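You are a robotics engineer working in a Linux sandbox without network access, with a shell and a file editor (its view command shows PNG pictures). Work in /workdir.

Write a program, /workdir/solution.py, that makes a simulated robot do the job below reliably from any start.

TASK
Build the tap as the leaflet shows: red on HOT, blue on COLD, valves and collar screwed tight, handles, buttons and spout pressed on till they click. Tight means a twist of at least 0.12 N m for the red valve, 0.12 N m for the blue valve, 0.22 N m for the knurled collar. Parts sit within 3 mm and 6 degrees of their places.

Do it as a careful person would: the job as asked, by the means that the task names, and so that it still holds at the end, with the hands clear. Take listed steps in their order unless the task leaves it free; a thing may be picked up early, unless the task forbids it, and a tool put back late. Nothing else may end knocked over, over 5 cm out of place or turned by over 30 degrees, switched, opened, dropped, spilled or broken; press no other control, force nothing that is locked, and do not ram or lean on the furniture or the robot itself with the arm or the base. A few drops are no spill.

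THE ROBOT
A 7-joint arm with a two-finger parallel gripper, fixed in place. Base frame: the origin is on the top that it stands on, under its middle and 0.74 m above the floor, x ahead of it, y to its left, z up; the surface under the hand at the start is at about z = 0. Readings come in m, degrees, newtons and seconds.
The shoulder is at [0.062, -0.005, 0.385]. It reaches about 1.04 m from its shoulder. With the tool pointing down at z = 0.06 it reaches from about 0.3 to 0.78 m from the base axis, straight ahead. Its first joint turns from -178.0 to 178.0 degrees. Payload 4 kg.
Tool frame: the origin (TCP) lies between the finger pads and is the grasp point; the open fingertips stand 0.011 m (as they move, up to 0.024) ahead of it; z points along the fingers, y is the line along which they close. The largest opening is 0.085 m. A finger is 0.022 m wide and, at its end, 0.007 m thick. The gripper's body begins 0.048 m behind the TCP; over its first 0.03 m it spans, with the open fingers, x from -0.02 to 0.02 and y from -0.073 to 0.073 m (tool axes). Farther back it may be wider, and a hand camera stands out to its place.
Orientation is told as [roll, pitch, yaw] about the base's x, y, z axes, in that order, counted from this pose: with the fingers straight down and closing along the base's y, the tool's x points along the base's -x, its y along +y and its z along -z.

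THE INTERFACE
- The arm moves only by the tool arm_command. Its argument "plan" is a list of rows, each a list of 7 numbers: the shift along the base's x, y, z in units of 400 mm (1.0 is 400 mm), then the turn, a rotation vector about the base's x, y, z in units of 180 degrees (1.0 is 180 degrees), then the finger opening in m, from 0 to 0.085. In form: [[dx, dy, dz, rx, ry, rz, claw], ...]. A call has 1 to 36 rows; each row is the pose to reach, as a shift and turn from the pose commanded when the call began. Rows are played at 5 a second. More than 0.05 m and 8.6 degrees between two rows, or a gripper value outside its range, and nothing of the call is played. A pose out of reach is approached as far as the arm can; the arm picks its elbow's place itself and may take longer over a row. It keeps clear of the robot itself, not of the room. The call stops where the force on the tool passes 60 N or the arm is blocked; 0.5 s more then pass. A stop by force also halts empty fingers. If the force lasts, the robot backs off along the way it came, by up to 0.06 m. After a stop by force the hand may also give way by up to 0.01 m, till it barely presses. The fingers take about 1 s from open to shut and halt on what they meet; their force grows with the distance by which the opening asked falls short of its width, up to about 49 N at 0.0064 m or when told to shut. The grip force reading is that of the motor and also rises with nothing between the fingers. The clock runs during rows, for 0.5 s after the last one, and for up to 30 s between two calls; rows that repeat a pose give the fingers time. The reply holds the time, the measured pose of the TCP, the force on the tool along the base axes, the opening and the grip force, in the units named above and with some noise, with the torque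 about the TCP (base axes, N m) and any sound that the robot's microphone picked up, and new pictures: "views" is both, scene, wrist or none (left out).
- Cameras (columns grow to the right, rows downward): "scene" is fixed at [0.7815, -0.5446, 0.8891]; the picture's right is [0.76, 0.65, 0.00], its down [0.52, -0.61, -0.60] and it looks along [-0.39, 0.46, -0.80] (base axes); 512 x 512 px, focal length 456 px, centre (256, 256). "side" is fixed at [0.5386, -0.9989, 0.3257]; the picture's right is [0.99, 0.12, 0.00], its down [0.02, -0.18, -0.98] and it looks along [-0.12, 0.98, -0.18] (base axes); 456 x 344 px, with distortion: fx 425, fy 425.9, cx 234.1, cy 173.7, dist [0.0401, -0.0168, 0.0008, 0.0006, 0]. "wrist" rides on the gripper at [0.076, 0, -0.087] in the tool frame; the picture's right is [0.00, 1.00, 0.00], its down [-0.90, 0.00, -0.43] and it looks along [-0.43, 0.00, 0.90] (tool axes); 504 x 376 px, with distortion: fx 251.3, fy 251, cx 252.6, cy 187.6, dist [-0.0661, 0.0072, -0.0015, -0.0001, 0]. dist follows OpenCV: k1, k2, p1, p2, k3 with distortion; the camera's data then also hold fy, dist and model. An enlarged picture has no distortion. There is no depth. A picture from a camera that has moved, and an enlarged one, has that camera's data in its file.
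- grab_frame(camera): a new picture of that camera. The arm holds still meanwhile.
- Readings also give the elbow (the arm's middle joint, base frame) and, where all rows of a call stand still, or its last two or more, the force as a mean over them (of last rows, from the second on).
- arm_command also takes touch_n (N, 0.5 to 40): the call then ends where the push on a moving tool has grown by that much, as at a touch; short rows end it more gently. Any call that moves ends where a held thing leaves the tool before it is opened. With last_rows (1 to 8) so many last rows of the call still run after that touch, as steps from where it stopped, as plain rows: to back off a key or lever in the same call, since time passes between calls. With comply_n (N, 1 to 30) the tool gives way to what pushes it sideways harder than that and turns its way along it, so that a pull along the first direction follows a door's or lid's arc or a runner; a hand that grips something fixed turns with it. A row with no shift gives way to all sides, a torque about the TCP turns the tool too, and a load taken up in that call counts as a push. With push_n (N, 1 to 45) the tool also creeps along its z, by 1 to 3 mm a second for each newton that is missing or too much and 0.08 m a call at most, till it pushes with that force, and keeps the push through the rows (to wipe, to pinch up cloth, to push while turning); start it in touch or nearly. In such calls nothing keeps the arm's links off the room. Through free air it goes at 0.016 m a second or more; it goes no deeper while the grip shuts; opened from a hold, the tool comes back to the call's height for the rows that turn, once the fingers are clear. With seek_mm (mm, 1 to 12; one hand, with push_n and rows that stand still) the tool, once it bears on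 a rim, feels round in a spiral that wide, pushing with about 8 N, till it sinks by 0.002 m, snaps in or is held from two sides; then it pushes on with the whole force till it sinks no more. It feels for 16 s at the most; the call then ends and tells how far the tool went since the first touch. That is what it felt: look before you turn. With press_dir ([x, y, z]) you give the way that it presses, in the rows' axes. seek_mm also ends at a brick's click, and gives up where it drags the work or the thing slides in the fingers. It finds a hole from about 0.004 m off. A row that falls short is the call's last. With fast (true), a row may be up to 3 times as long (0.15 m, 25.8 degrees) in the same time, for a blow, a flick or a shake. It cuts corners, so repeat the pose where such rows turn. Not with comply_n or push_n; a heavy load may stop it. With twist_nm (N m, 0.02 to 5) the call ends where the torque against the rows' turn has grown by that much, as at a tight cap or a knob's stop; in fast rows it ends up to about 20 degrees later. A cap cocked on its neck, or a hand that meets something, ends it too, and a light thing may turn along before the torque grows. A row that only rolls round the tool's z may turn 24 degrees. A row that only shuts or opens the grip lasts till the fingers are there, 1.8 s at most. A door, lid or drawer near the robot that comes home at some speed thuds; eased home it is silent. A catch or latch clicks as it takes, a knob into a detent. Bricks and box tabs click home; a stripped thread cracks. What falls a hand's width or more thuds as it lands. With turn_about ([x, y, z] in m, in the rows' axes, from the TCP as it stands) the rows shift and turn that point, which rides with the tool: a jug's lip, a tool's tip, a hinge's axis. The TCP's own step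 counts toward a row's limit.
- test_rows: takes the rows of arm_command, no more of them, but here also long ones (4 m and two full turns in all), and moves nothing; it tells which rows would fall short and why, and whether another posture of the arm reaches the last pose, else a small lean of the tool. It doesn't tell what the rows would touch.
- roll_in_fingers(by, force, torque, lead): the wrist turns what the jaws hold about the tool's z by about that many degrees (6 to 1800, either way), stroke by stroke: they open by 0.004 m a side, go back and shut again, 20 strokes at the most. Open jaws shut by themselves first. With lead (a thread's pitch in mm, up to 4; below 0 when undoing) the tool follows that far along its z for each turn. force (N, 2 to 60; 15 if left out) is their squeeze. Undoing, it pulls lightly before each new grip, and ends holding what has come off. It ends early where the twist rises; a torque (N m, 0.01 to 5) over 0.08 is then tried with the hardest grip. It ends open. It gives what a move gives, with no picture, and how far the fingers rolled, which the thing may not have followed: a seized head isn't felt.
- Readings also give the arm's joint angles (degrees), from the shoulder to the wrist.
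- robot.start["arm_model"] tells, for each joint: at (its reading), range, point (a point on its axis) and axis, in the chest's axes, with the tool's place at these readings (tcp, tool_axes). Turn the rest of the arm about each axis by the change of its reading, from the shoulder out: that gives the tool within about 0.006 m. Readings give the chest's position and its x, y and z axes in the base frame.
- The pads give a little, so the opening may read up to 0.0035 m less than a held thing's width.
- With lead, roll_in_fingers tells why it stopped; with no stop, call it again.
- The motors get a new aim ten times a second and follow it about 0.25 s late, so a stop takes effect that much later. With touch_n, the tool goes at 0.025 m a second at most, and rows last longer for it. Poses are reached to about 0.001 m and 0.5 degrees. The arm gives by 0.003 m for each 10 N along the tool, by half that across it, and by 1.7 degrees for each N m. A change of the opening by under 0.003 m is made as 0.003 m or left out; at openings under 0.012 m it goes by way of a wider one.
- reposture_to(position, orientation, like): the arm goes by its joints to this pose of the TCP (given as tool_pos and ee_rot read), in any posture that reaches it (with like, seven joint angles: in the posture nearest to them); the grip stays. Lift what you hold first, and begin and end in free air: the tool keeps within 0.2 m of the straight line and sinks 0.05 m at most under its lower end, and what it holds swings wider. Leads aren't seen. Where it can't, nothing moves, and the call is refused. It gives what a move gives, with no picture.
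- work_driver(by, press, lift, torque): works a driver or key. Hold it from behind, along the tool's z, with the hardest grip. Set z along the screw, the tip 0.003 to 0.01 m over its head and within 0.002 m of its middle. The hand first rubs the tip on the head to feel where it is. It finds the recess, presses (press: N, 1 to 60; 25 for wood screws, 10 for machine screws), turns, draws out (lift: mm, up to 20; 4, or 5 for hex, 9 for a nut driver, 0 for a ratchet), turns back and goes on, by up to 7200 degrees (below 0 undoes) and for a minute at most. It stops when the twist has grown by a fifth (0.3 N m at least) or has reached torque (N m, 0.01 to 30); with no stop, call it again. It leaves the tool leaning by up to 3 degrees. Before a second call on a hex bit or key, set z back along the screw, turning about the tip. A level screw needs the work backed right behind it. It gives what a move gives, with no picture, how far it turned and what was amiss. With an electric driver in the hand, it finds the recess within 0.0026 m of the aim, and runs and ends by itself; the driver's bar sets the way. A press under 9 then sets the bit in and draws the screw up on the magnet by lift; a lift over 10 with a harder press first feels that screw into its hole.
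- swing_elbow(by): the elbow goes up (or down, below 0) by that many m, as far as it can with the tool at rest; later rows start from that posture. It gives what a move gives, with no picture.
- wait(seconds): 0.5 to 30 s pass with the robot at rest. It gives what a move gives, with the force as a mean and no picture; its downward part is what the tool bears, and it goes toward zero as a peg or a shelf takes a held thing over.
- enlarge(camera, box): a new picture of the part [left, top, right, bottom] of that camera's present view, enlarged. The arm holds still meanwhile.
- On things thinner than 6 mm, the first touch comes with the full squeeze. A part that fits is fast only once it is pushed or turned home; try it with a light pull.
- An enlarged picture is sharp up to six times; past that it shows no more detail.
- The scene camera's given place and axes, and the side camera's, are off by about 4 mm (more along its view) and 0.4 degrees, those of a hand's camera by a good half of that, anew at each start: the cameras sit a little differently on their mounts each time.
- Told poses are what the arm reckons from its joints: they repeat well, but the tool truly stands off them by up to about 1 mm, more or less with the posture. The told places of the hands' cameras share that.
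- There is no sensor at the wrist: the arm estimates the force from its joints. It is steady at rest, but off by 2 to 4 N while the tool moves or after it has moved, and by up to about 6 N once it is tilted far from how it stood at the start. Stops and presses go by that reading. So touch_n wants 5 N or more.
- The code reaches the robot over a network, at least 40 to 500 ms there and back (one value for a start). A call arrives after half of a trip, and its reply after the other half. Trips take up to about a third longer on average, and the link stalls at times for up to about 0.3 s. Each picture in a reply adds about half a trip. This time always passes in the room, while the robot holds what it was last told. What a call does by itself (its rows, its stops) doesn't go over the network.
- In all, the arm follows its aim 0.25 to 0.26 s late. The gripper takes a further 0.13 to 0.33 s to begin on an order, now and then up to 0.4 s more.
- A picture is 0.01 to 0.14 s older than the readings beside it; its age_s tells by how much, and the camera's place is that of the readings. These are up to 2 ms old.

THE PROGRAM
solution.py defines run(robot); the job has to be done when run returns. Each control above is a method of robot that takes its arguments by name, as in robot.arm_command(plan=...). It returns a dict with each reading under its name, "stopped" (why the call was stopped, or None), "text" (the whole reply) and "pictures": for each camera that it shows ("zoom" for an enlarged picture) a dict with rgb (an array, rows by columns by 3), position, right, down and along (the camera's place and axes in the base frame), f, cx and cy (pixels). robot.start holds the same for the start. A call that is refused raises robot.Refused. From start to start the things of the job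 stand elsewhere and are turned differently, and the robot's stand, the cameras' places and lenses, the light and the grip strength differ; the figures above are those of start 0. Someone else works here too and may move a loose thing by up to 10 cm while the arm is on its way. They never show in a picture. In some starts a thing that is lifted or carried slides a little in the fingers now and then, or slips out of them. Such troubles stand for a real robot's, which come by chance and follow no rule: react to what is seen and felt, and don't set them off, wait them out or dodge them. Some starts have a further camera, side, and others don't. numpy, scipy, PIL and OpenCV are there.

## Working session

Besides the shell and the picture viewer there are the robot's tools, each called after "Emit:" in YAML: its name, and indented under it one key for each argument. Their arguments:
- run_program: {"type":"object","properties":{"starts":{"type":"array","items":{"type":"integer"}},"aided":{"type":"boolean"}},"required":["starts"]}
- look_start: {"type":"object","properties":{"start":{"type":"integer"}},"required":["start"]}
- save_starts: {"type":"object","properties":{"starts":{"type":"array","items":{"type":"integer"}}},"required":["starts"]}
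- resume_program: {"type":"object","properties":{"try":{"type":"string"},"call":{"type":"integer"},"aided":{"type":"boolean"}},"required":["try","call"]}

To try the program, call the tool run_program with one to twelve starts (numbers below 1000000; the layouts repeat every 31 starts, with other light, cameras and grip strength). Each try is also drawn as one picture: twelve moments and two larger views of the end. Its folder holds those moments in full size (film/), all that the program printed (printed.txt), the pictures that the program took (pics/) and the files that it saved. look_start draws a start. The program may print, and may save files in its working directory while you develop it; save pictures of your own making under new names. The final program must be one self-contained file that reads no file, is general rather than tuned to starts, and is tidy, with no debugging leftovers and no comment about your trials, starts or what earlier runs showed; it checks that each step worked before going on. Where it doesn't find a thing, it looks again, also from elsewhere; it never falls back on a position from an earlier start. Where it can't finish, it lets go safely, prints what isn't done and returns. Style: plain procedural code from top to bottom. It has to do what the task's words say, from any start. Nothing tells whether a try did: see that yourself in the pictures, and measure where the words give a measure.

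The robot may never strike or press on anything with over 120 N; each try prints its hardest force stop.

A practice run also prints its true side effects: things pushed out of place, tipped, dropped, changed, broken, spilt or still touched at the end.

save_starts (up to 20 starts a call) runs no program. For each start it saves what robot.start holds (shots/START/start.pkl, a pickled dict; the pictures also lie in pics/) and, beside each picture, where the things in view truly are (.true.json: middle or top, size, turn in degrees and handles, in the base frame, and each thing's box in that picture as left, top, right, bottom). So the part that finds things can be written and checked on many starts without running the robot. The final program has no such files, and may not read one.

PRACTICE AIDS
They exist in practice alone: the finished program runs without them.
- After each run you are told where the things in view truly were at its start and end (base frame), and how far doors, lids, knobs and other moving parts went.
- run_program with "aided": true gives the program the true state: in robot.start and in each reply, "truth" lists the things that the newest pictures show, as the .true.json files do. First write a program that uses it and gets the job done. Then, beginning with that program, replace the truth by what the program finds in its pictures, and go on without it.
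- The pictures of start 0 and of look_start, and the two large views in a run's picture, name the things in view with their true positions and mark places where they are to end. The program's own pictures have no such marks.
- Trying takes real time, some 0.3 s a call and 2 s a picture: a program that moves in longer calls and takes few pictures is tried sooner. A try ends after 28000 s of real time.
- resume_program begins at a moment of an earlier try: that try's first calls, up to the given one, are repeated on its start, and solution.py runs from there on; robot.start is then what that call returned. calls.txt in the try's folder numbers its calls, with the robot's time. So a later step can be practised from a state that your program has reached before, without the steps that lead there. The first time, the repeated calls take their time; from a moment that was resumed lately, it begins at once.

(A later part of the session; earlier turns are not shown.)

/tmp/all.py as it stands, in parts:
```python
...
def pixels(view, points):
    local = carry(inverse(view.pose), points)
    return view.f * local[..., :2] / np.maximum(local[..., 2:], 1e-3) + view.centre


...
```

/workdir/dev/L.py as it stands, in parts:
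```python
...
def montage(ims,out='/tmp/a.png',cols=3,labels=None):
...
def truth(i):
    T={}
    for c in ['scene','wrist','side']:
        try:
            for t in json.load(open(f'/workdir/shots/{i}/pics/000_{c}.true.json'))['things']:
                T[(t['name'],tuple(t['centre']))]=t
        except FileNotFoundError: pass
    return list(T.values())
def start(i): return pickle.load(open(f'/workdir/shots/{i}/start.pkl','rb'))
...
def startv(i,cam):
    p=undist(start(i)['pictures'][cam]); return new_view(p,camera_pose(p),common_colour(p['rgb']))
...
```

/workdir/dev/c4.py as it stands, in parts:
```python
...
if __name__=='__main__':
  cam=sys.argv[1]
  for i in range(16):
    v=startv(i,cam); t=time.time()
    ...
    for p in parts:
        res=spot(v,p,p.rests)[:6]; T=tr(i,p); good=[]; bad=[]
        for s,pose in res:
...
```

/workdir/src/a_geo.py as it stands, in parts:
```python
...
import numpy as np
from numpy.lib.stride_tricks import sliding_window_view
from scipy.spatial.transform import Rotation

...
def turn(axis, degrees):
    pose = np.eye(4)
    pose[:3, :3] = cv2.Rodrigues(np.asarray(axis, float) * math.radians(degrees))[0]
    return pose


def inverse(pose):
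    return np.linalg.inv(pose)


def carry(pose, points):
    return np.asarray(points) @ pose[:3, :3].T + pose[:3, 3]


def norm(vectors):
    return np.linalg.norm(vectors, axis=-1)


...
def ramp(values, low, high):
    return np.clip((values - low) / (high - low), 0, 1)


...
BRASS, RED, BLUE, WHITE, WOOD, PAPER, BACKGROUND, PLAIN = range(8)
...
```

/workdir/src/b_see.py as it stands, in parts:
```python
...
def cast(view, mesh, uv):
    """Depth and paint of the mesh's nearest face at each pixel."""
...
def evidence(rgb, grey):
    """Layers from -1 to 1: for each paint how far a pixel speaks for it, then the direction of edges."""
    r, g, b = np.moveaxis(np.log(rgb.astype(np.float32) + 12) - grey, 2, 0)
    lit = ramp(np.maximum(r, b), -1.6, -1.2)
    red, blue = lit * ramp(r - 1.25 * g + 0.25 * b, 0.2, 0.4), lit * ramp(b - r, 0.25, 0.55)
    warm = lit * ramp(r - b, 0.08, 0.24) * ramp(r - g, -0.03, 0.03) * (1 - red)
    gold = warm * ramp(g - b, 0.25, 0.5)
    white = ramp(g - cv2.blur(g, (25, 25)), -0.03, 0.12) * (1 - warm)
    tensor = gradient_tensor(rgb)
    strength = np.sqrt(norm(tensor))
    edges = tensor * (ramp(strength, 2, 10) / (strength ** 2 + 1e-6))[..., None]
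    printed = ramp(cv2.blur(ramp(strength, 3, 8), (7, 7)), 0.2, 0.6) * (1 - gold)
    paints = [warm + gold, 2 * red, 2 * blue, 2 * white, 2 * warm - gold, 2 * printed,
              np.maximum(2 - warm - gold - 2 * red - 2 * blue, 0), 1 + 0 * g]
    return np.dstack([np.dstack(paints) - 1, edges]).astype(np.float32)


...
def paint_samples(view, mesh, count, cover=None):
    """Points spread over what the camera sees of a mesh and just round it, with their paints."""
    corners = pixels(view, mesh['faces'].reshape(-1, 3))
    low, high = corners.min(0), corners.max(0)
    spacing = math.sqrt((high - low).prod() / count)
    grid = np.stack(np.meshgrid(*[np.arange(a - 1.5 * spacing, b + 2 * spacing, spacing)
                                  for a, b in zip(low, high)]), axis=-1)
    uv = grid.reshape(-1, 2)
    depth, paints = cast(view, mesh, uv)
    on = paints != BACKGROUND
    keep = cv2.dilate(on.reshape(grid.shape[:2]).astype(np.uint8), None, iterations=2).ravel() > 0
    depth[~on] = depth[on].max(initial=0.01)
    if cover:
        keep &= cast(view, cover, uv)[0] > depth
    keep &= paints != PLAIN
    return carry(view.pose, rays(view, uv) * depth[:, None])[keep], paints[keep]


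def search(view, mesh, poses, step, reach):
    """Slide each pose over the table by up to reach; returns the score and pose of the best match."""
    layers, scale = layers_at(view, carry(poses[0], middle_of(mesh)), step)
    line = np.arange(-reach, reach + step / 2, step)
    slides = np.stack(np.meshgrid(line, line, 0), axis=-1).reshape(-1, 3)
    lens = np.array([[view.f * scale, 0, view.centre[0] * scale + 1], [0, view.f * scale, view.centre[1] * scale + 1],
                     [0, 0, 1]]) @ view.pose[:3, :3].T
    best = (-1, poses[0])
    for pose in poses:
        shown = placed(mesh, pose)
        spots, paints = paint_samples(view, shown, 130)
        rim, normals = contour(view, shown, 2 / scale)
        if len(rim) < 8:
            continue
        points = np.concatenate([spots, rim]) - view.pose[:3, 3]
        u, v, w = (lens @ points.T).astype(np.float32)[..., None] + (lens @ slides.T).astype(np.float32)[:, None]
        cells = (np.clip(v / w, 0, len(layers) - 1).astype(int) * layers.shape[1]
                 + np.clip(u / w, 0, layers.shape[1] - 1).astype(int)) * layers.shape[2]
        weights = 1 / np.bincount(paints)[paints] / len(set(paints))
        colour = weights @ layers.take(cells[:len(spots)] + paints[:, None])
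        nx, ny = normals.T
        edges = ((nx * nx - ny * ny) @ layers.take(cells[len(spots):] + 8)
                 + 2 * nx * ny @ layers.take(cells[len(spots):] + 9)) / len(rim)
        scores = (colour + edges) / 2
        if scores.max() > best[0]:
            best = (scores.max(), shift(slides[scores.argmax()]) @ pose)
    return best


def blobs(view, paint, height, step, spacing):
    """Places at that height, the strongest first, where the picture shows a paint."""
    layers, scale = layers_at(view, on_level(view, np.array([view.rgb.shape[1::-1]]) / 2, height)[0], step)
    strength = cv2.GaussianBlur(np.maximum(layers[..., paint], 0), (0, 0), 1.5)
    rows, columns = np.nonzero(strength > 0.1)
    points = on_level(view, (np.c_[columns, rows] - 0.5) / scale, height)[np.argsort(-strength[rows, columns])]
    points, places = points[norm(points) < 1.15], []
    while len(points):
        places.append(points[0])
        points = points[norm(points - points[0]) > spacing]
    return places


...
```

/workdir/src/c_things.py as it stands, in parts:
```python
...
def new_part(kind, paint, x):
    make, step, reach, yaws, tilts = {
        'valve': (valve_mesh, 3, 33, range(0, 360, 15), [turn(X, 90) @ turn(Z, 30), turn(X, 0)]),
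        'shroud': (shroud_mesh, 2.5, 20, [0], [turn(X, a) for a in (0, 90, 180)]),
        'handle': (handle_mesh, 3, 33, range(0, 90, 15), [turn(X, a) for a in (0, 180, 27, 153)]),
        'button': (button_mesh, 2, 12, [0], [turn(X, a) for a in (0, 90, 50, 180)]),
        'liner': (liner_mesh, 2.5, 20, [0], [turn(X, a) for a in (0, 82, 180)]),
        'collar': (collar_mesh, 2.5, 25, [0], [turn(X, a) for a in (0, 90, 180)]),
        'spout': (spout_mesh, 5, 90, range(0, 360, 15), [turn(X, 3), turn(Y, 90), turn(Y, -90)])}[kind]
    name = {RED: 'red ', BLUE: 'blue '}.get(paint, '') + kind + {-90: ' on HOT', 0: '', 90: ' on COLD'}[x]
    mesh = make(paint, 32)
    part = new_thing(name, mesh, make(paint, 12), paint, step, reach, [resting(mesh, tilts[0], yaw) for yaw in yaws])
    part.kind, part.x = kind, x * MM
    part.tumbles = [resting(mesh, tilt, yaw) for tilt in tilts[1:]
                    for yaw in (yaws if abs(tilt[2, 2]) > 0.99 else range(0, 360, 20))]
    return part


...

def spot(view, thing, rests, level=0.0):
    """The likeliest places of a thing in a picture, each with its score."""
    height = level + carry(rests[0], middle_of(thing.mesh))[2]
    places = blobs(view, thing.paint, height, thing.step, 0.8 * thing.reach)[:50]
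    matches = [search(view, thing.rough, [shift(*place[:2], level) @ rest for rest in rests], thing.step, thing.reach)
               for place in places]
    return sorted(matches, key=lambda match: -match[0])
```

```bash
cd /workdir; for f in e4 e5 e6 e7 e8 e9; do echo "## $f"; cat dev/$f.py; done; cat dev/mk.sh; grep -h "rolled\|twist" runs/*/printed.txt | cut -c1-500 | head -20
```

```text
## e4
def run(robot):
    begin(robot)
    t0=time.time()
    print(robot.start['truth'])
    move([0.5,-0.2,0.27], rv=np.array([0,0,math.radians(120)]),views='none')
    c=np.array([0.543,-0.238,0.012]); s=rz(-177)[:,0]
    R=down(183,-45)
    tp=c+s*(0.0247-0.028)-Z*0.0027; g=tp-R[:,2]*0.0234
    exact(g+[0,0,0.06],R,grip=0.045)
    inhand((126,150,378,338))
    exact(g,R,step=0.02)
    inhand()
    move(grip=0.0,views='none')
    inhand()
    move(g+[0,0,0.12],views='none')
    inhand()
    # valve frame in tool
    o=R.T@(c-0.028*s-g)
    R2=down(135,45); H=C-0.09*U+Z*0.07
    p=H-R2@o
    exact(p+Z*0.05,R2)
    inhand((126,150,378,338))
    exact(p+Z*0.006,R2)
    inhand((126,150,378,338))
    zoom(H,0.12,'side')
    move(p-Z*0.02,step=0.002,touch_n=6,views='none',tag='insert')
    print('depth',p-pos())
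    inhand((126,150,378,338))
    zoom(H,0.12,'side')
    move(grip=0.045,views='none')
    move(pos()-R2[:,2]*0.03+Z*0.04,views='none')
    exact(H+Z*0.09,down(135))
    inhand((168,120,336,246))
    exact(H+Z*(0.008+0.0234),down(135))
    move(grip=0.0,views='none')
    inhand()
    for i in range(3):
        r=note(robot.roll_in_fingers(by=720,force=30,torque=0.2,lead=1.5),'roll')
        inhand()
    zoom(H,0.12,'side')
    print('real',time.time()-t0)
## e5
def yaw_of(n):
    r=S['robot'].grab_frame(camera='wrist'); return [(t['centre'],t['yaw']) for t in r['truth'] if n in t['name']]
def run(robot):
    begin(robot)
    print(yaw_of('red valve'))
    S['grip']=0.0415
    move(rv=np.array([0,0,math.radians(60)]),views='none')
    move(grip=0.0,views='none')
    print(yaw_of('red valve'))
    for i in range(16):
        move(rv=np.array([0,0,math.radians(-2)]),views='none',hold=2,tag='cw')
        print(yaw_of('red valve'))
## e6
def pick(c,yaw,w,tipz):
    R=down(yaw); g=np.array([c[0],c[1],tipz+tip(w)])
    move([*pos()[:2],0.2],views='none',grip=min(0.085,w+0.016))
    move([*c[:2],0.2],R,views='none')
    exact(g+Z*0.04,R)
    exact(g,R,step=0.02)
    move(grip=0.0,views='none'); inhand()
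    move(g*[1,1,0]+Z*0.2,views='none')
    return g[2]
def push(n,**kw):
    return note(S['robot'].arm_command(plan=[[0,0,0,0,0,0,S['grip']]]*kw.pop('rows',10),push_n=n,views='none',**kw),'push')
def run(robot):
    begin(robot); S['grip']=0.041
    t0=time.time()
    H=np.array([0.3886,-0.0214,0]); M=H+0.09*U
    move(pos()+Z*0.06,views='none')
    move(pos()+Z*0.04,down(135),views='none')
    # shroud
    h=pick([0.498,-0.183],135,0.037,0.004)
    move(H+Z*0.2,down(135),views='none')
    exact(H+Z*(h+0.11),down(135)); inhand()
    move(H+Z*(h+0.06),step=0.003,touch_n=6,views='none',tag='shroud'); print('bottom',pos()[2]-h); inhand()
    move(grip=0.05,views='none'); move(pos()+Z*0.06,views='none'); inhand((168,120,336,246))
    # handle
    h=pick([0.74,0.192],138,0.058,0.004)
    move(H+Z*0.2,down(135),views='none')
    exact(H+Z*(h+0.11),down(135)); inhand()
    move(H+Z*(h+0.08),step=0.002,touch_n=6,views='none',tag='handle'); print('bottom',pos()[2]-h); inhand()
    for n in (10,20,30,45):
        push(n); print('bottom',pos()[2]-h); inhand()
    move(pos()+Z*0.001,views='none')
    move(grip=0.075,views='none'); move(pos()+Z*0.06,views='none'); inhand((168,120,336,246))
    # button
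    h=pick([0.609,0.249],135,0.019,0.005)
    move(H+Z*0.2,down(135),views='none')
    exact(H+Z*(h+0.118),down(135)); inhand()
    move(H+Z*(h+0.095),step=0.002,touch_n=6,views='none',tag='button'); print('bottom',pos()[2]-h); inhand()
    for n in (10,20,30,45):
        push(n); print('bottom',pos()[2]-h); inhand()
    move(grip=0.035,views='none'); move(pos()+Z*0.06,views='none'); inhand((168,120,336,246))
    zoom(H+Z*0.09,0.12,'side')
    print('real',time.time()-t0)
## e7
def run(robot):
    begin(robot); S['grip']=0.035
    t0=time.time()
    H=np.array([0.3886,-0.0214,0]); M=H+0.09*U
    move(grip=0,views='none')
    exact(H+Z*0.16,down(135))
    move(H+Z*0.14,step=0.002,touch_n=6,views='none',tag='button')
    for n in (10,20,40):
        push(n,rows=5); inhand()
    move(pos()+Z*0.05,views='none'); inhand((168,120,336,246))
    # liner
    h=pick([0.386,0.066],135,0.032,0.022)
    move(M+Z*0.2,down(135),views='none')
    exact(M+Z*(h+0.088),down(135)); inhand()
    move(M+Z*(h+0.05),step=0.002,touch_n=6,views='none',tag='liner'); print('bottom',pos()[2]-h); inhand()
    push(15,rows=5); print('bottom',pos()[2]-h)
    move(grip=0.045,views='none'); move(pos()+Z*0.06,views='none'); inhand((168,120,336,246))
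    # collar
    h=pick([0.707,0.303],200,0.043,0.006)
    move(M+Z*0.2,down(135),views='none')
    exact(M+Z*(h+0.096),down(135)); inhand()
    move(M+Z*(h+0.06),step=0.002,touch_n=6,views='none',tag='collar'); print('bottom',pos()[2]-h); inhand()
    zoom(M+Z*0.09,0.12,'side')
    print('real',time.time()-t0)
## e8
def run(robot):
    begin(robot); S['grip']=0.045
    H=np.array([0.3886,-0.0214,0]); M=H+0.09*U
    move(grip=0.021,views='none')
    exact(M+Z*(0.107+0.0227+0.012),down(135))
    move(M+Z*0.10,step=0.002,touch_n=6,views='none',tag='liner'); print('top',pos()[2]-tip(0.021)); inhand()
    for n in (10,15,20,25,30,40):
        push(n,rows=8); print('top',pos()[2]-tip(0.021)); inhand()
    move(pos()+Z*0.05,views='none'); inhand((168,120,336,246))
    zoom(M+Z*0.09,0.12,'side')
    h=pick([0.707,0.303],200,0.043,0.006)
    move(M+Z*0.2,down(135),views='none')
    exact(M+Z*(h+0.096),down(135)); inhand()
    move(M+Z*(h+0.06),step=0.002,touch_n=6,views='none',tag='collar'); print('bottom',pos()[2]-h); inhand()
    zoom(M+Z*0.09,0.12,'side')
## e9
def run(robot):
    begin(robot); S['grip']=0.0
    H=np.array([0.3886,-0.0214,0]); M=H+0.09*U
    h=0.006+tip(0.043)
    for k in range(5):
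        r=note(robot.roll_in_fingers(by=720,force=30,torque=0.35,lead=1.5),'roll'); print('bottom',pos()[2]-h); inhand()
        if r['stopped']: break
    zoom(M+Z*0.09,0.12,'side')
    move(grip=0.0,views='none')
    for tw in (0.3,0.5):
        move(rv=np.radians([0,0,-30]),turn=2,twist_nm=tw,views='none',tag='tw'); inhand()
    move(grip=0.06,views='none')
    move(pos()+Z*0.15,down(135),views='none')
    sp=np.array([0.278,-0.137,0.081])
    for yaw,tilt,d in ((135,0,[0,0,0.2]),(225,0,[0,0,0.2]),(225,-30,[0,0,0.18]+U*0.06),(180,-20,[0,0,0.18]+U*0.06)):
        move(sp+d,down(yaw,tilt),views='wrist'); zoom(sp,0.22)
#!/bin/bash
cat /workdir/dev/base.py "$@" > /workdir/solution.py
     >> mean force: [-0.04, -0.89, 0.83] | fingers rolled: 720.0 | strokes: 5
roll t=132.2 [0.3885, -0.0217, 0.0968] [-0.2, -0.2, 15.8] F [-1.8, 0.7, 0.4] T [-0.14, 0.03, 0.05] w 0.0415 0.0 J [20.8, 42.4, 34.1, 130.4, -62.4, 25.1, -98.6] the twist at the wrist rose to the torque asked for
     >> mean force: [-1.75, 0.75, 0.49] | fingers rolled: 332.0 | strokes: 4 | stopped: the twist at the wrist rose to the torque asked for
roll t=145.5 [0.3886, -0.0217, 0.0969] [-0.3, -0.2, 9.8] F [-0.2, -0.3, -0.4] T [0.03, 0.14, -0.18] w 0.0412 0.1 J [21.9, 42.9, 35.7, 130.4, -63.4, 26.1, -103.6] the twist at the wrist rose to the torque asked for
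     >> mean force: [-0.24, -0.26, -0.38] | fingers rolled: 2.0 | strokes: 2 | stopped: the twist at the wrist rose to the torque asked for
     >> mean force: [-0.31, -0.05, 0.69] | fingers rolled: 720.0 | strokes: 6
roll t=457.7 [0.4526, 0.0415, 0.0979] [0.0, -0.3, 135.8] F [0.3, -0.1, 1.0] T [0.04, 0.24, -0.14] w 0.0641 0.0 J [13.0, 41.7, 10.4, 116.9, -18.6, 23.1, -32.2] the twist at the wrist rose to the torque asked for
     >> mean force: [0.48, -0.14, 0.93] | fingers rolled: 350.0 | strokes: 5 | stopped: the twist at the wrist rose to the torque asked for
```

```bash
cd /workdir; cat > /tmp/m.py <<'E'
import sys; sys.path.insert(0,'/workdir/dev')
from L import *
montage([start(i)['pictures']['scene']['rgb'] for i in range(1,13)],cols=4,labels=range(1,13))
E
python /tmp/m.py
```

```text
(no output)
```

View /tmp/a.png

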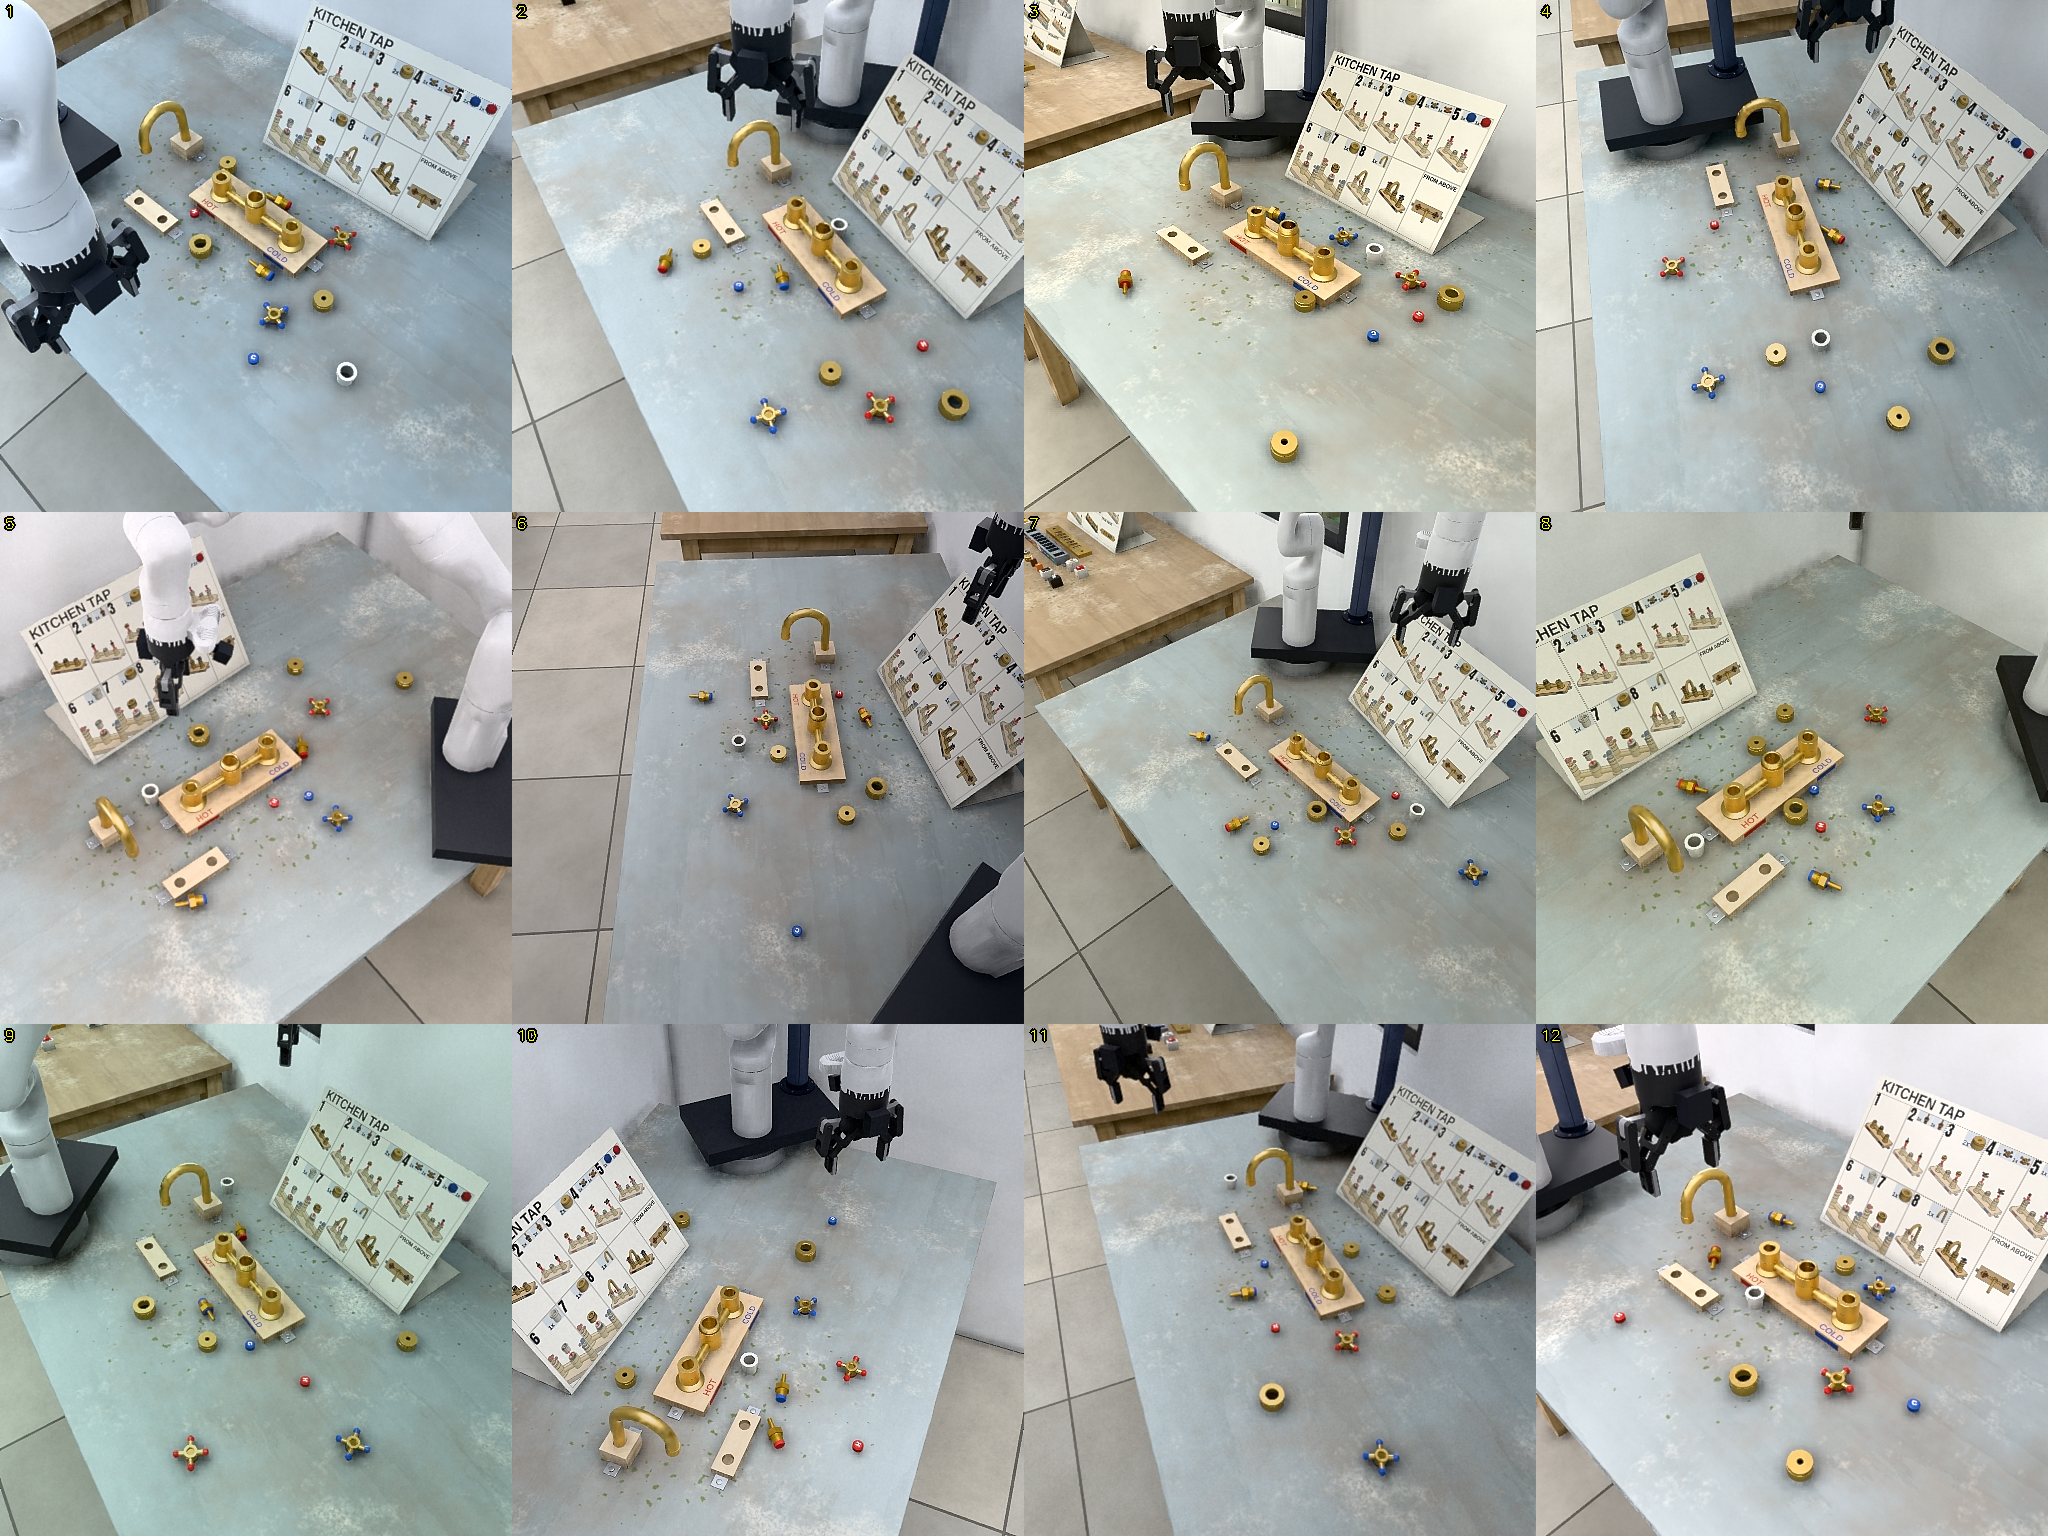

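```bash
cd /workdir; cut -c1-600 runs/014_start0/printed.txt | sed -n 2,30p; cat > /tmp/m.py <<'E'
import sys; sys.path.insert(0,'/workdir/dev')
from L import *
ims=[]
for i in range(16):
    v=startv(i,'scene')
    for t in truth(i):
        if 'liner' in t['name']:
            u,w=pixels(v,np.array(t['centre'])).astype(int)
            p=np.pad(v.rgb,((40,40),(40,40),(0,0)))
            ims.append(cv2.resize(p[w+10:w+70,u+10:u+70],None,fx=4,fy=4,interpolation=cv2.INTER_NEAREST))
montage(ims,cols=5)
E
python /tmp/m.py
```

```text
{'position': array([ 0.4656, -0.0583,  0.3675]), 'right': array([-9.e-04,  1.e+00, -7.e-04]), 'down': array([0.902 , 0.0011, 0.4316]), 'along': array([ 4.316e-01, -1.000e-04, -9.020e-01]), 'f': 225.0, 'cx': 252.5, 'cy': 186.3, 'age_s': 0.113} (376, 504, 3)
{'position': array([ 0.7815, -0.5446,  0.8891]), 'right': array([0.7634, 0.646 , 0.    ]), 'down': array([ 0.5184, -0.6126, -0.5966]), 'along': array([-0.3854,  0.4555, -0.8025]), 'f': 456.2, 'cx': 256.0, 'cy': 256.0, 'age_s': 0.099} (512, 512, 3)
{'position': array([ 0.4656, -0.0582,  0.3675]), 'right': array([-1.2e-03,  1.0e+00, -6.0e-04]), 'down': array([0.9021, 0.0013, 0.4315]), 'along': array([ 4.315e-01,  1.000e-04, -9.021e-01]), 'f': 889.7, 'cx': 625.6, 'cy': 507.6, 'age_s': 0.113} (376, 504, 3)
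{'position': array([ 0.4656, -0.0582,  0.3675]), 'right': array([-1.2e-03,  1.0e+00, -5.0e-04]), 'down': array([0.9021, 0.0013, 0.4316]), 'along': array([ 4.316e-01,  2.000e-04, -9.021e-01]), 'f': 1010.0, 'cx': -616.2, 'cy': 853.7, 'age_s': 0.107} (376, 504, 3)
refused -30 is not a number from 0 to 376
rep t=5.8 [0.4993, -0.0603, 0.3303] [0.1, -0.1, 44.9] F [1.0, 0.0, -0.7] T [0.32, -0.14, 0.03] w 0.0853 0.1 J [-6.0, 22.2, 2.9, 93.1, -1.3, 64.8, -125.8] 
rep t=7.4 [0.4998, -0.0604, 0.33] [0.2, 0.0, 54.8] F [2.0, -0.9, -1.7] T [0.35, 0.09, 0.0] w 0.0853 0.0 J [-7.3, 22.4, 1.0, 92.9, -0.5, 64.9, -116.7] 
rep t=10.0 [0.4496, -0.3006, 0.2997] [0.2, -0.1, 54.7] F [1.1, 0.7, -0.2] T [0.01, 0.12, 0.06] w 0.0853 0.0 J [-35.7, 30.1, 3.3, 86.3, -1.9, 63.9, -85.8] 
rep t=17.4 [0.4499, -0.3002, 0.2999] [0.1, 0.1, -179.9] F [0.5, -1.7, -0.2] T [0.23, -0.11, -0.07] w 0.0853 0.0 J [-37.5, 29.9, 0.3, 86.6, -0.1, 63.3, 37.9] 
rep t=19.2 [0.45, -0.3001, 0.1996] [0.0, -0.1, -180.0] F [1.0, 0.6, 0.3] T [0.23, -0.08, 0.1] w 0.0853 0.1 J [-47.2, 38.9, -15.1, 93.5, 12.5, 49.3, 27.2] 
rep t=24.1 [0.4498, 0.3004, 0.3002] [0.3, 0.0, 179.7] F [1.2, -0.9, -1.0] T [0.27, -0.1, 0.11] w 0.0853 0.0 J [37.3, 30.2, -0.5, 86.1, 0.5, 64.0, -38.2] 
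rep t=36.8 [0.45, 0.3003, 0.3001] [0.0, 0.1, 179.8] F [1.0, -1.5, -1.7] T [0.32, -0.03, 0.12] w 0.0853 0.0 J [42.7, 29.9, 8.1, 86.6, 175.5, -63.8, 146.1] 
rep t=48.5 [0.4501, 0.3004, 0.2996] [0.1, 0.2, 180.0] F [1.1, -1.9, -0.9] T [0.38, 0.02, -0.06] w 0.0853 0.0 J [37.2, 30.0, -0.6, 86.5, 0.6, 63.5, -38.0] 
rep t=54.4 [0.4499, -0.3, 0.2] [0.0, -40.1, -89.7] F [0.4, 1.5, -1.7] T [-0.31, 0.02, 0.13] w 0.0853 0.1 J [5.6, 40.4, 29.1, 115.7, 53.4, 25.2, 57.2] 
```

View /tmp/a.png

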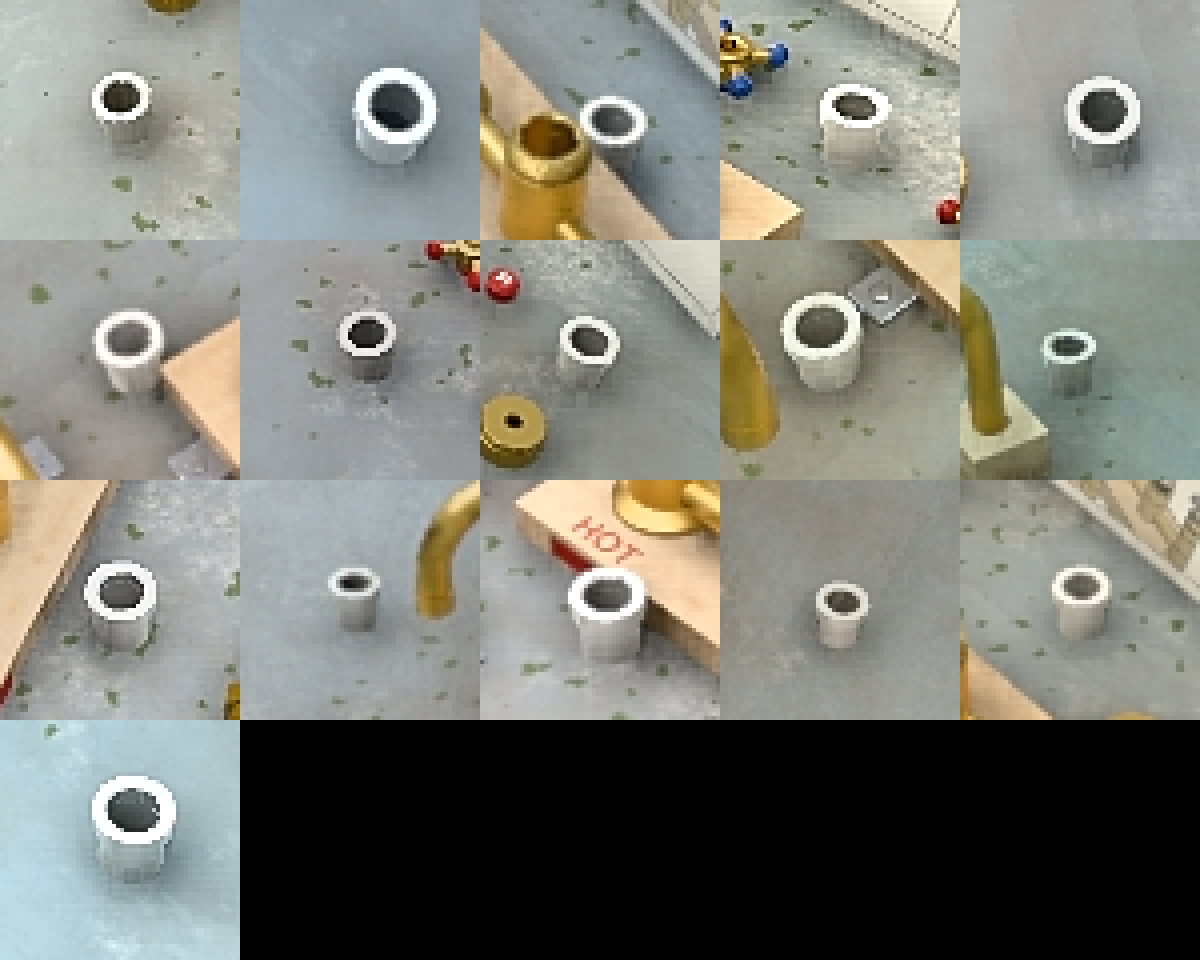

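```bash
cd /workdir; python - <<'E'
import re
p='src/b_see.py'; s=open(p).read()
s=s.replace("""    white = ramp(g - cv2.blur(g, (25, 25)), -0.03, 0.12) * (1 - warm)
""","""    surround = np.log(cv2.medianBlur(rgb[..., 1], 31) + 12.0) - grey[1]
    white = ramp(g - surround, 0.04, 0.22) * (1 - ramp(r - b, 0.12, 0.24))
""")
s=s.replace("""    depth, paints = cast(view, mesh, uv)
""","""    shaded = (mesh['paint'] == WHITE) & (mesh['normals'][:, 2] < 0.6)
    depth, paints = cast(view, dict(mesh, paint=np.where(shaded, PLAIN, mesh['paint'])), uv)
""")
s=s.replace("""def blobs(view, paint, height, step, spacing):""","""def blobs(view, paint, height, step, spacing, within):""")
s=s.replace("points, places = points[norm(points) < 1.15], []","points, places = points[within(points)], []")
open(p,'w').write(s)
p='src/c_things.py'; s=open(p).read()
s=s.replace("[turn(X, 90) @ turn(Z, 30), turn(X, 0)]","[turn(X, 90), turn(X, 0)]")
s=s.replace("def spot(view, thing, rests, level=0.0):","def spot(view, thing, rests, within, level=0.0):").replace("0.8 * thing.reach)[:50]","0.8 * thing.reach, within)[:50]")
open(p,'w').write(s)
p='src/a_geo.py'; s=open(p).read()
s=s.replace("from numpy.lib.stride_tricks import sliding_window_view\n","")
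open(p,'w').write(s)
p='dev/c4.py'; s=open(p).read()
s=s.replace("res=spot(v,p,p.rests)[:6]","res=spot(v,p,p.rests,lambda q:(np.abs(carry(inverse(P),q)[:,:2])<[.62,.39]).all(1))[:6]")
s=s.replace("  cam=sys.argv[1]\n","  cam=sys.argv[1]; parts=[p for p in parts if p.kind in sys.argv[2:]]\n")
open(p,'w').write(s)
E
cd dev; python c4.py scene liner valve; python c4.py wrist liner valve
```

```text
 0 41/28/71|32/31/62 --------|20/30/37 --------|63/49/85 1
 1 48/45/59|38/26/63 54/55/78|28/29/49 92/75/92|71/33/69 1
 2 64/38/83|34/28/61 58/44/75|35/24/58 --------|66/32/83 1
 3 63/55/84|37/31/63 35/27/71|29/42/43 78/55/92|73/39/92 1
 4 51/37/83|30/31/ 1 35/38/46|19/25/41 87/74/93|62/25/89 2
 5 54/36/92|36/31/55 40/51/56|31/29/49 82/74/90|45/ 6/32 1
 6 61/70/83|30/30/64 48/33/63|23/32/49 87/68/87|45/15/27 1
 7 48/39/75|32/33/ 2 45/40/71|36/33/62 82/57/90|59/29/77 1
 8 57/44/84|36/32/66 46/53/48|34/30/63 87/76/91|         1
 9 65/44/87|35/34/47 39/55/54|27/25/52 77/62/84|61/14/99 1
10 51/38/76|39/28/65 61/52/87|35/37/48 82/67/94|51/24/78 1
11 --------|30/39/47 36/28/35|36/30/54 75/54/85|59/25/78 1
12 57/48/79|35/25/64 --------|32/30/36 --------|68/28/95 1
13 53/43/79|33/24/64 44/41/50|31/56/40 89/72/87|53/15/87 1
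14 47/38/75|31/29/63 34/45/44|39/27/44 86/62/84|61/29/84 1
15 32/37/69|42/32/61 47/47/73|39/28/43 80/70/98|54/17/89 1
 0         |35/28/62         |33/31/52         |59/32/27 1
 1         |         54/45/51|38/29/53 88/69/98|70/28/99 1
 2 55/37/83|32/28/77 37/41/36|34/49/48 83/77/93|71/25/97 1
 3 49/31/69|38/25/61 35/47/55|34/32/46 78/68/85|64/18/82 1
 4 53/42/83|28/37/39 49/51/55|31/38/37 --------|69/27/94 1
 5         |         52/48/81|         83/73/93|60/20/76 0
 6 43/53/39|33/27/27 36/34/35|23/33/30 --------|70/27/89 1
 7 61/52/69|27/34/69         |31/40/44 84/67/94|70/26/96 1
 8 44/23/77|28/35/ 4         |21/32/31 --------|67/24/91 1
 9 55/45/89|25/ 0/ 7 47/43/83|28/ 0/47 92/76/95|64/16/99 1
10 34/28/39|31/29/ 2 --------|21/19/39 --------|67/25/90 1
11         |28/28/ 3 45/52/36|21/18/ 0         |62/20/73 1
12 56/47/91|38/24/71 52/43/54|38/28/52 80/79/86|66/19/83 1
13 50/39/76|35/37/70 --------|         --------|67/26/84 1
14         |32/29/ 4 65/51/90|                 |68/21/87 1
15 52/34/73|37/31/61 45/59/34|34/26/58 --------|71/29/97 1
```

```bash
cd /workdir; sed -i 's|scores = (colour + edges) / 2|scores = 0.3 * colour + 0.7 * edges|' src/b_see.py; cd dev; python c4.py scene liner valve handle button shroud collar spout;  python c4.py wrist liner valve
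```

```text
 0 36/28/71|30/31/47 --------|22/35/28 53/57/80|15/24/27 33/44/57| 4/16/10 66/62/82|         81/58/80|         76/78/64|         80/88/65|65/44/53 --------|55/49/85 77/64/84|49/40/47 4
 1 44/47/71|28/33/19 49/53/83|31/33/14 49/48/81|16/26/33 42/57/79|17/32/31 75/65/82|         83/68/82|         88/76/89|74/48/89 84/84/89|71/39/58 92/75/92|69/33/69 79/66/84|32/41/88 4
 2 56/38/83|30/42/30 51/44/75|29/25/ 0 52/59/82|17/21/29 46/59/67| 9/25/29 82/50/87|         70/57/75|         87/74/86|         88/85/85|67/33/54 --------|59/32/83 78/68/80|30/39/ 3 5
 3 60/51/78|32/31/63 28/27/71|26/42/43 53/49/77|16/17/17 40/27/61|18/30/44 75/76/89|         69/77/87|         88/78/88|68/48/90 88/82/91|         70/55/92|73/38/85 69/60/83|40/25/ 0 6
 4 43/37/83|33/31/ 1 33/38/46|22/25/21 52/56/75|19/26/24 36/46/55|17/32/11 68/68/77|         87/74/81|47/43/34 87/83/84|         87/87/82|69/37/55 84/74/93|47/25/89 73/44/80|44/62/ 0 6
 5 49/39/92|33/31/55 38/51/56|27/30/51 46/49/85|14/29/33 39/48/69|12/27/12 75/69/79|         75/63/74|         82/77/90|         80/68/84|         82/74/90|52/45/ 0 72/60/81|31/23/14 3
 6 57/70/83|24/42/25 42/33/63|25/29/42 41/50/70|16/32/13 37/46/57|16/21/10 64/48/80|         85/72/81|         82/79/83|         86/90/89|62/45/61 87/68/87|54/47/ 0 78/73/88|48/41/45 5
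 7 44/39/75|33/32/ 2 43/40/71|31/35/54 50/56/83|28/24/22 41/44/72|21/25/19 72/64/82|         77/65/81|         86/83/80|         83/85/90|61/42/57 79/70/93|59/31/66 80/61/79|37/34/41 5
 8 51/44/84|33/28/57 45/44/48|31/30/53 46/48/84|19/36/16 34/51/75|15/27/13 74/62/85|         80/71/82|         81/75/93|         76/72/95|70/42/71 89/76/91|         71/72/89|45/26/53 4
 9 62/47/87|30/34/47 41/55/53|27/27/17 47/59/69|13/27/37 36/53/78|10/27/ 4 79/56/88|         82/56/81|         86/66/91|         82/86/78|67/37/60 75/62/84|49/28/38 75/72/84|35/58/ 0 5
10 46/38/76|35/28/65 57/52/87|33/37/48 51/48/81|18/24/28 41/49/79|16/25/24 81/75/87|         68/68/77|69/49/64 83/74/92|         84/79/91|         81/67/94|40/20/68 81/71/89|48/35/33 4
11 --------|25/44/54 34/37/35|31/30/54 54/43/84| 0/ 6/ 1 41/54/68|18/25/13 77/59/79|         65/54/74|         81/67/90|         83/86/75|64/43/63 71/54/85|51/37/43 77/72/83|40/59/ 0 5
12 54/48/79|28/31/35 --------|29/26/41 49/55/85|11/19/15 34/43/60| 1/ 5/ 0 74/73/82|         76/69/81|         87/76/87|         89/88/91|75/40/59 57/60/80|55/28/95 78/69/85|51/30/61 5
13 50/43/79|28/24/64 45/41/50|29/56/40 44/41/85|22/30/19 34/41/51|16/25/19 78/72/86|         69/69/71|         79/68/89|         75/68/92|         88/72/87|57/29/36 73/58/87|44/30/38 4
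14 40/38/75|27/33/37 36/37/31|37/27/44 55/58/83|23/33/24 40/46/68|18/24/ 6 86/62/85|         67/53/78|         84/75/86|72/41/82 86/83/86|72/39/59 82/62/84|53/42/ 0 75/72/82|37/38/ 0 4
15 29/37/69|41/32/61 38/47/73|34/28/43 44/49/83|10/17/22 42/48/76|18/24/18 74/71/86|         77/82/82|         88/74/90|         79/72/88|         79/70/98|50/35/46 75/71/87|59/42/68 5
 0         |28/28/62         |29/28/55         |67/30/71 1
 1         |         51/45/51|32/29/53 85/67/96|58/28/99 1
 2 46/43/79|25/33/27 36/46/37|31/49/48 86/77/93|60/25/97 1
 3 42/42/84|33/26/70 34/40/54|34/32/46 78/68/85|51/28/22 1
 4 49/42/83|33/39/42 46/51/55|31/38/37 --------|58/27/94 1
 5         |         47/48/81|         80/73/93|51/20/76 0
 6 42/53/39|33/27/27 38/34/35|22/33/31 --------|59/27/89 1
 7 61/52/69|20/34/69         |28/40/44 82/67/94|58/26/96 1
 8 37/23/77|29/29/ 5         |26/33/26 55/58/69|54/26/90 1
 9 49/45/89|34/37/ 0 40/43/83|39/20/ 0 92/76/95|50/16/99 1
10 35/28/39|31/30/ 2 --------|23/23/30 --------|57/28/87 1
11         |30/12/ 4 45/52/36|20/20/ 0         |51/19/76 1
12 54/47/91|30/24/71 55/43/54|33/28/52 84/79/86|54/19/83 1
13 45/39/76|44/37/70 --------|         --------|57/26/84 1
14         |38/29/ 4 58/51/90|                 |56/25/82 1
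15 49/34/73|34/34/30 48/59/34|28/27/58 61/53/55|59/29/97 1
```

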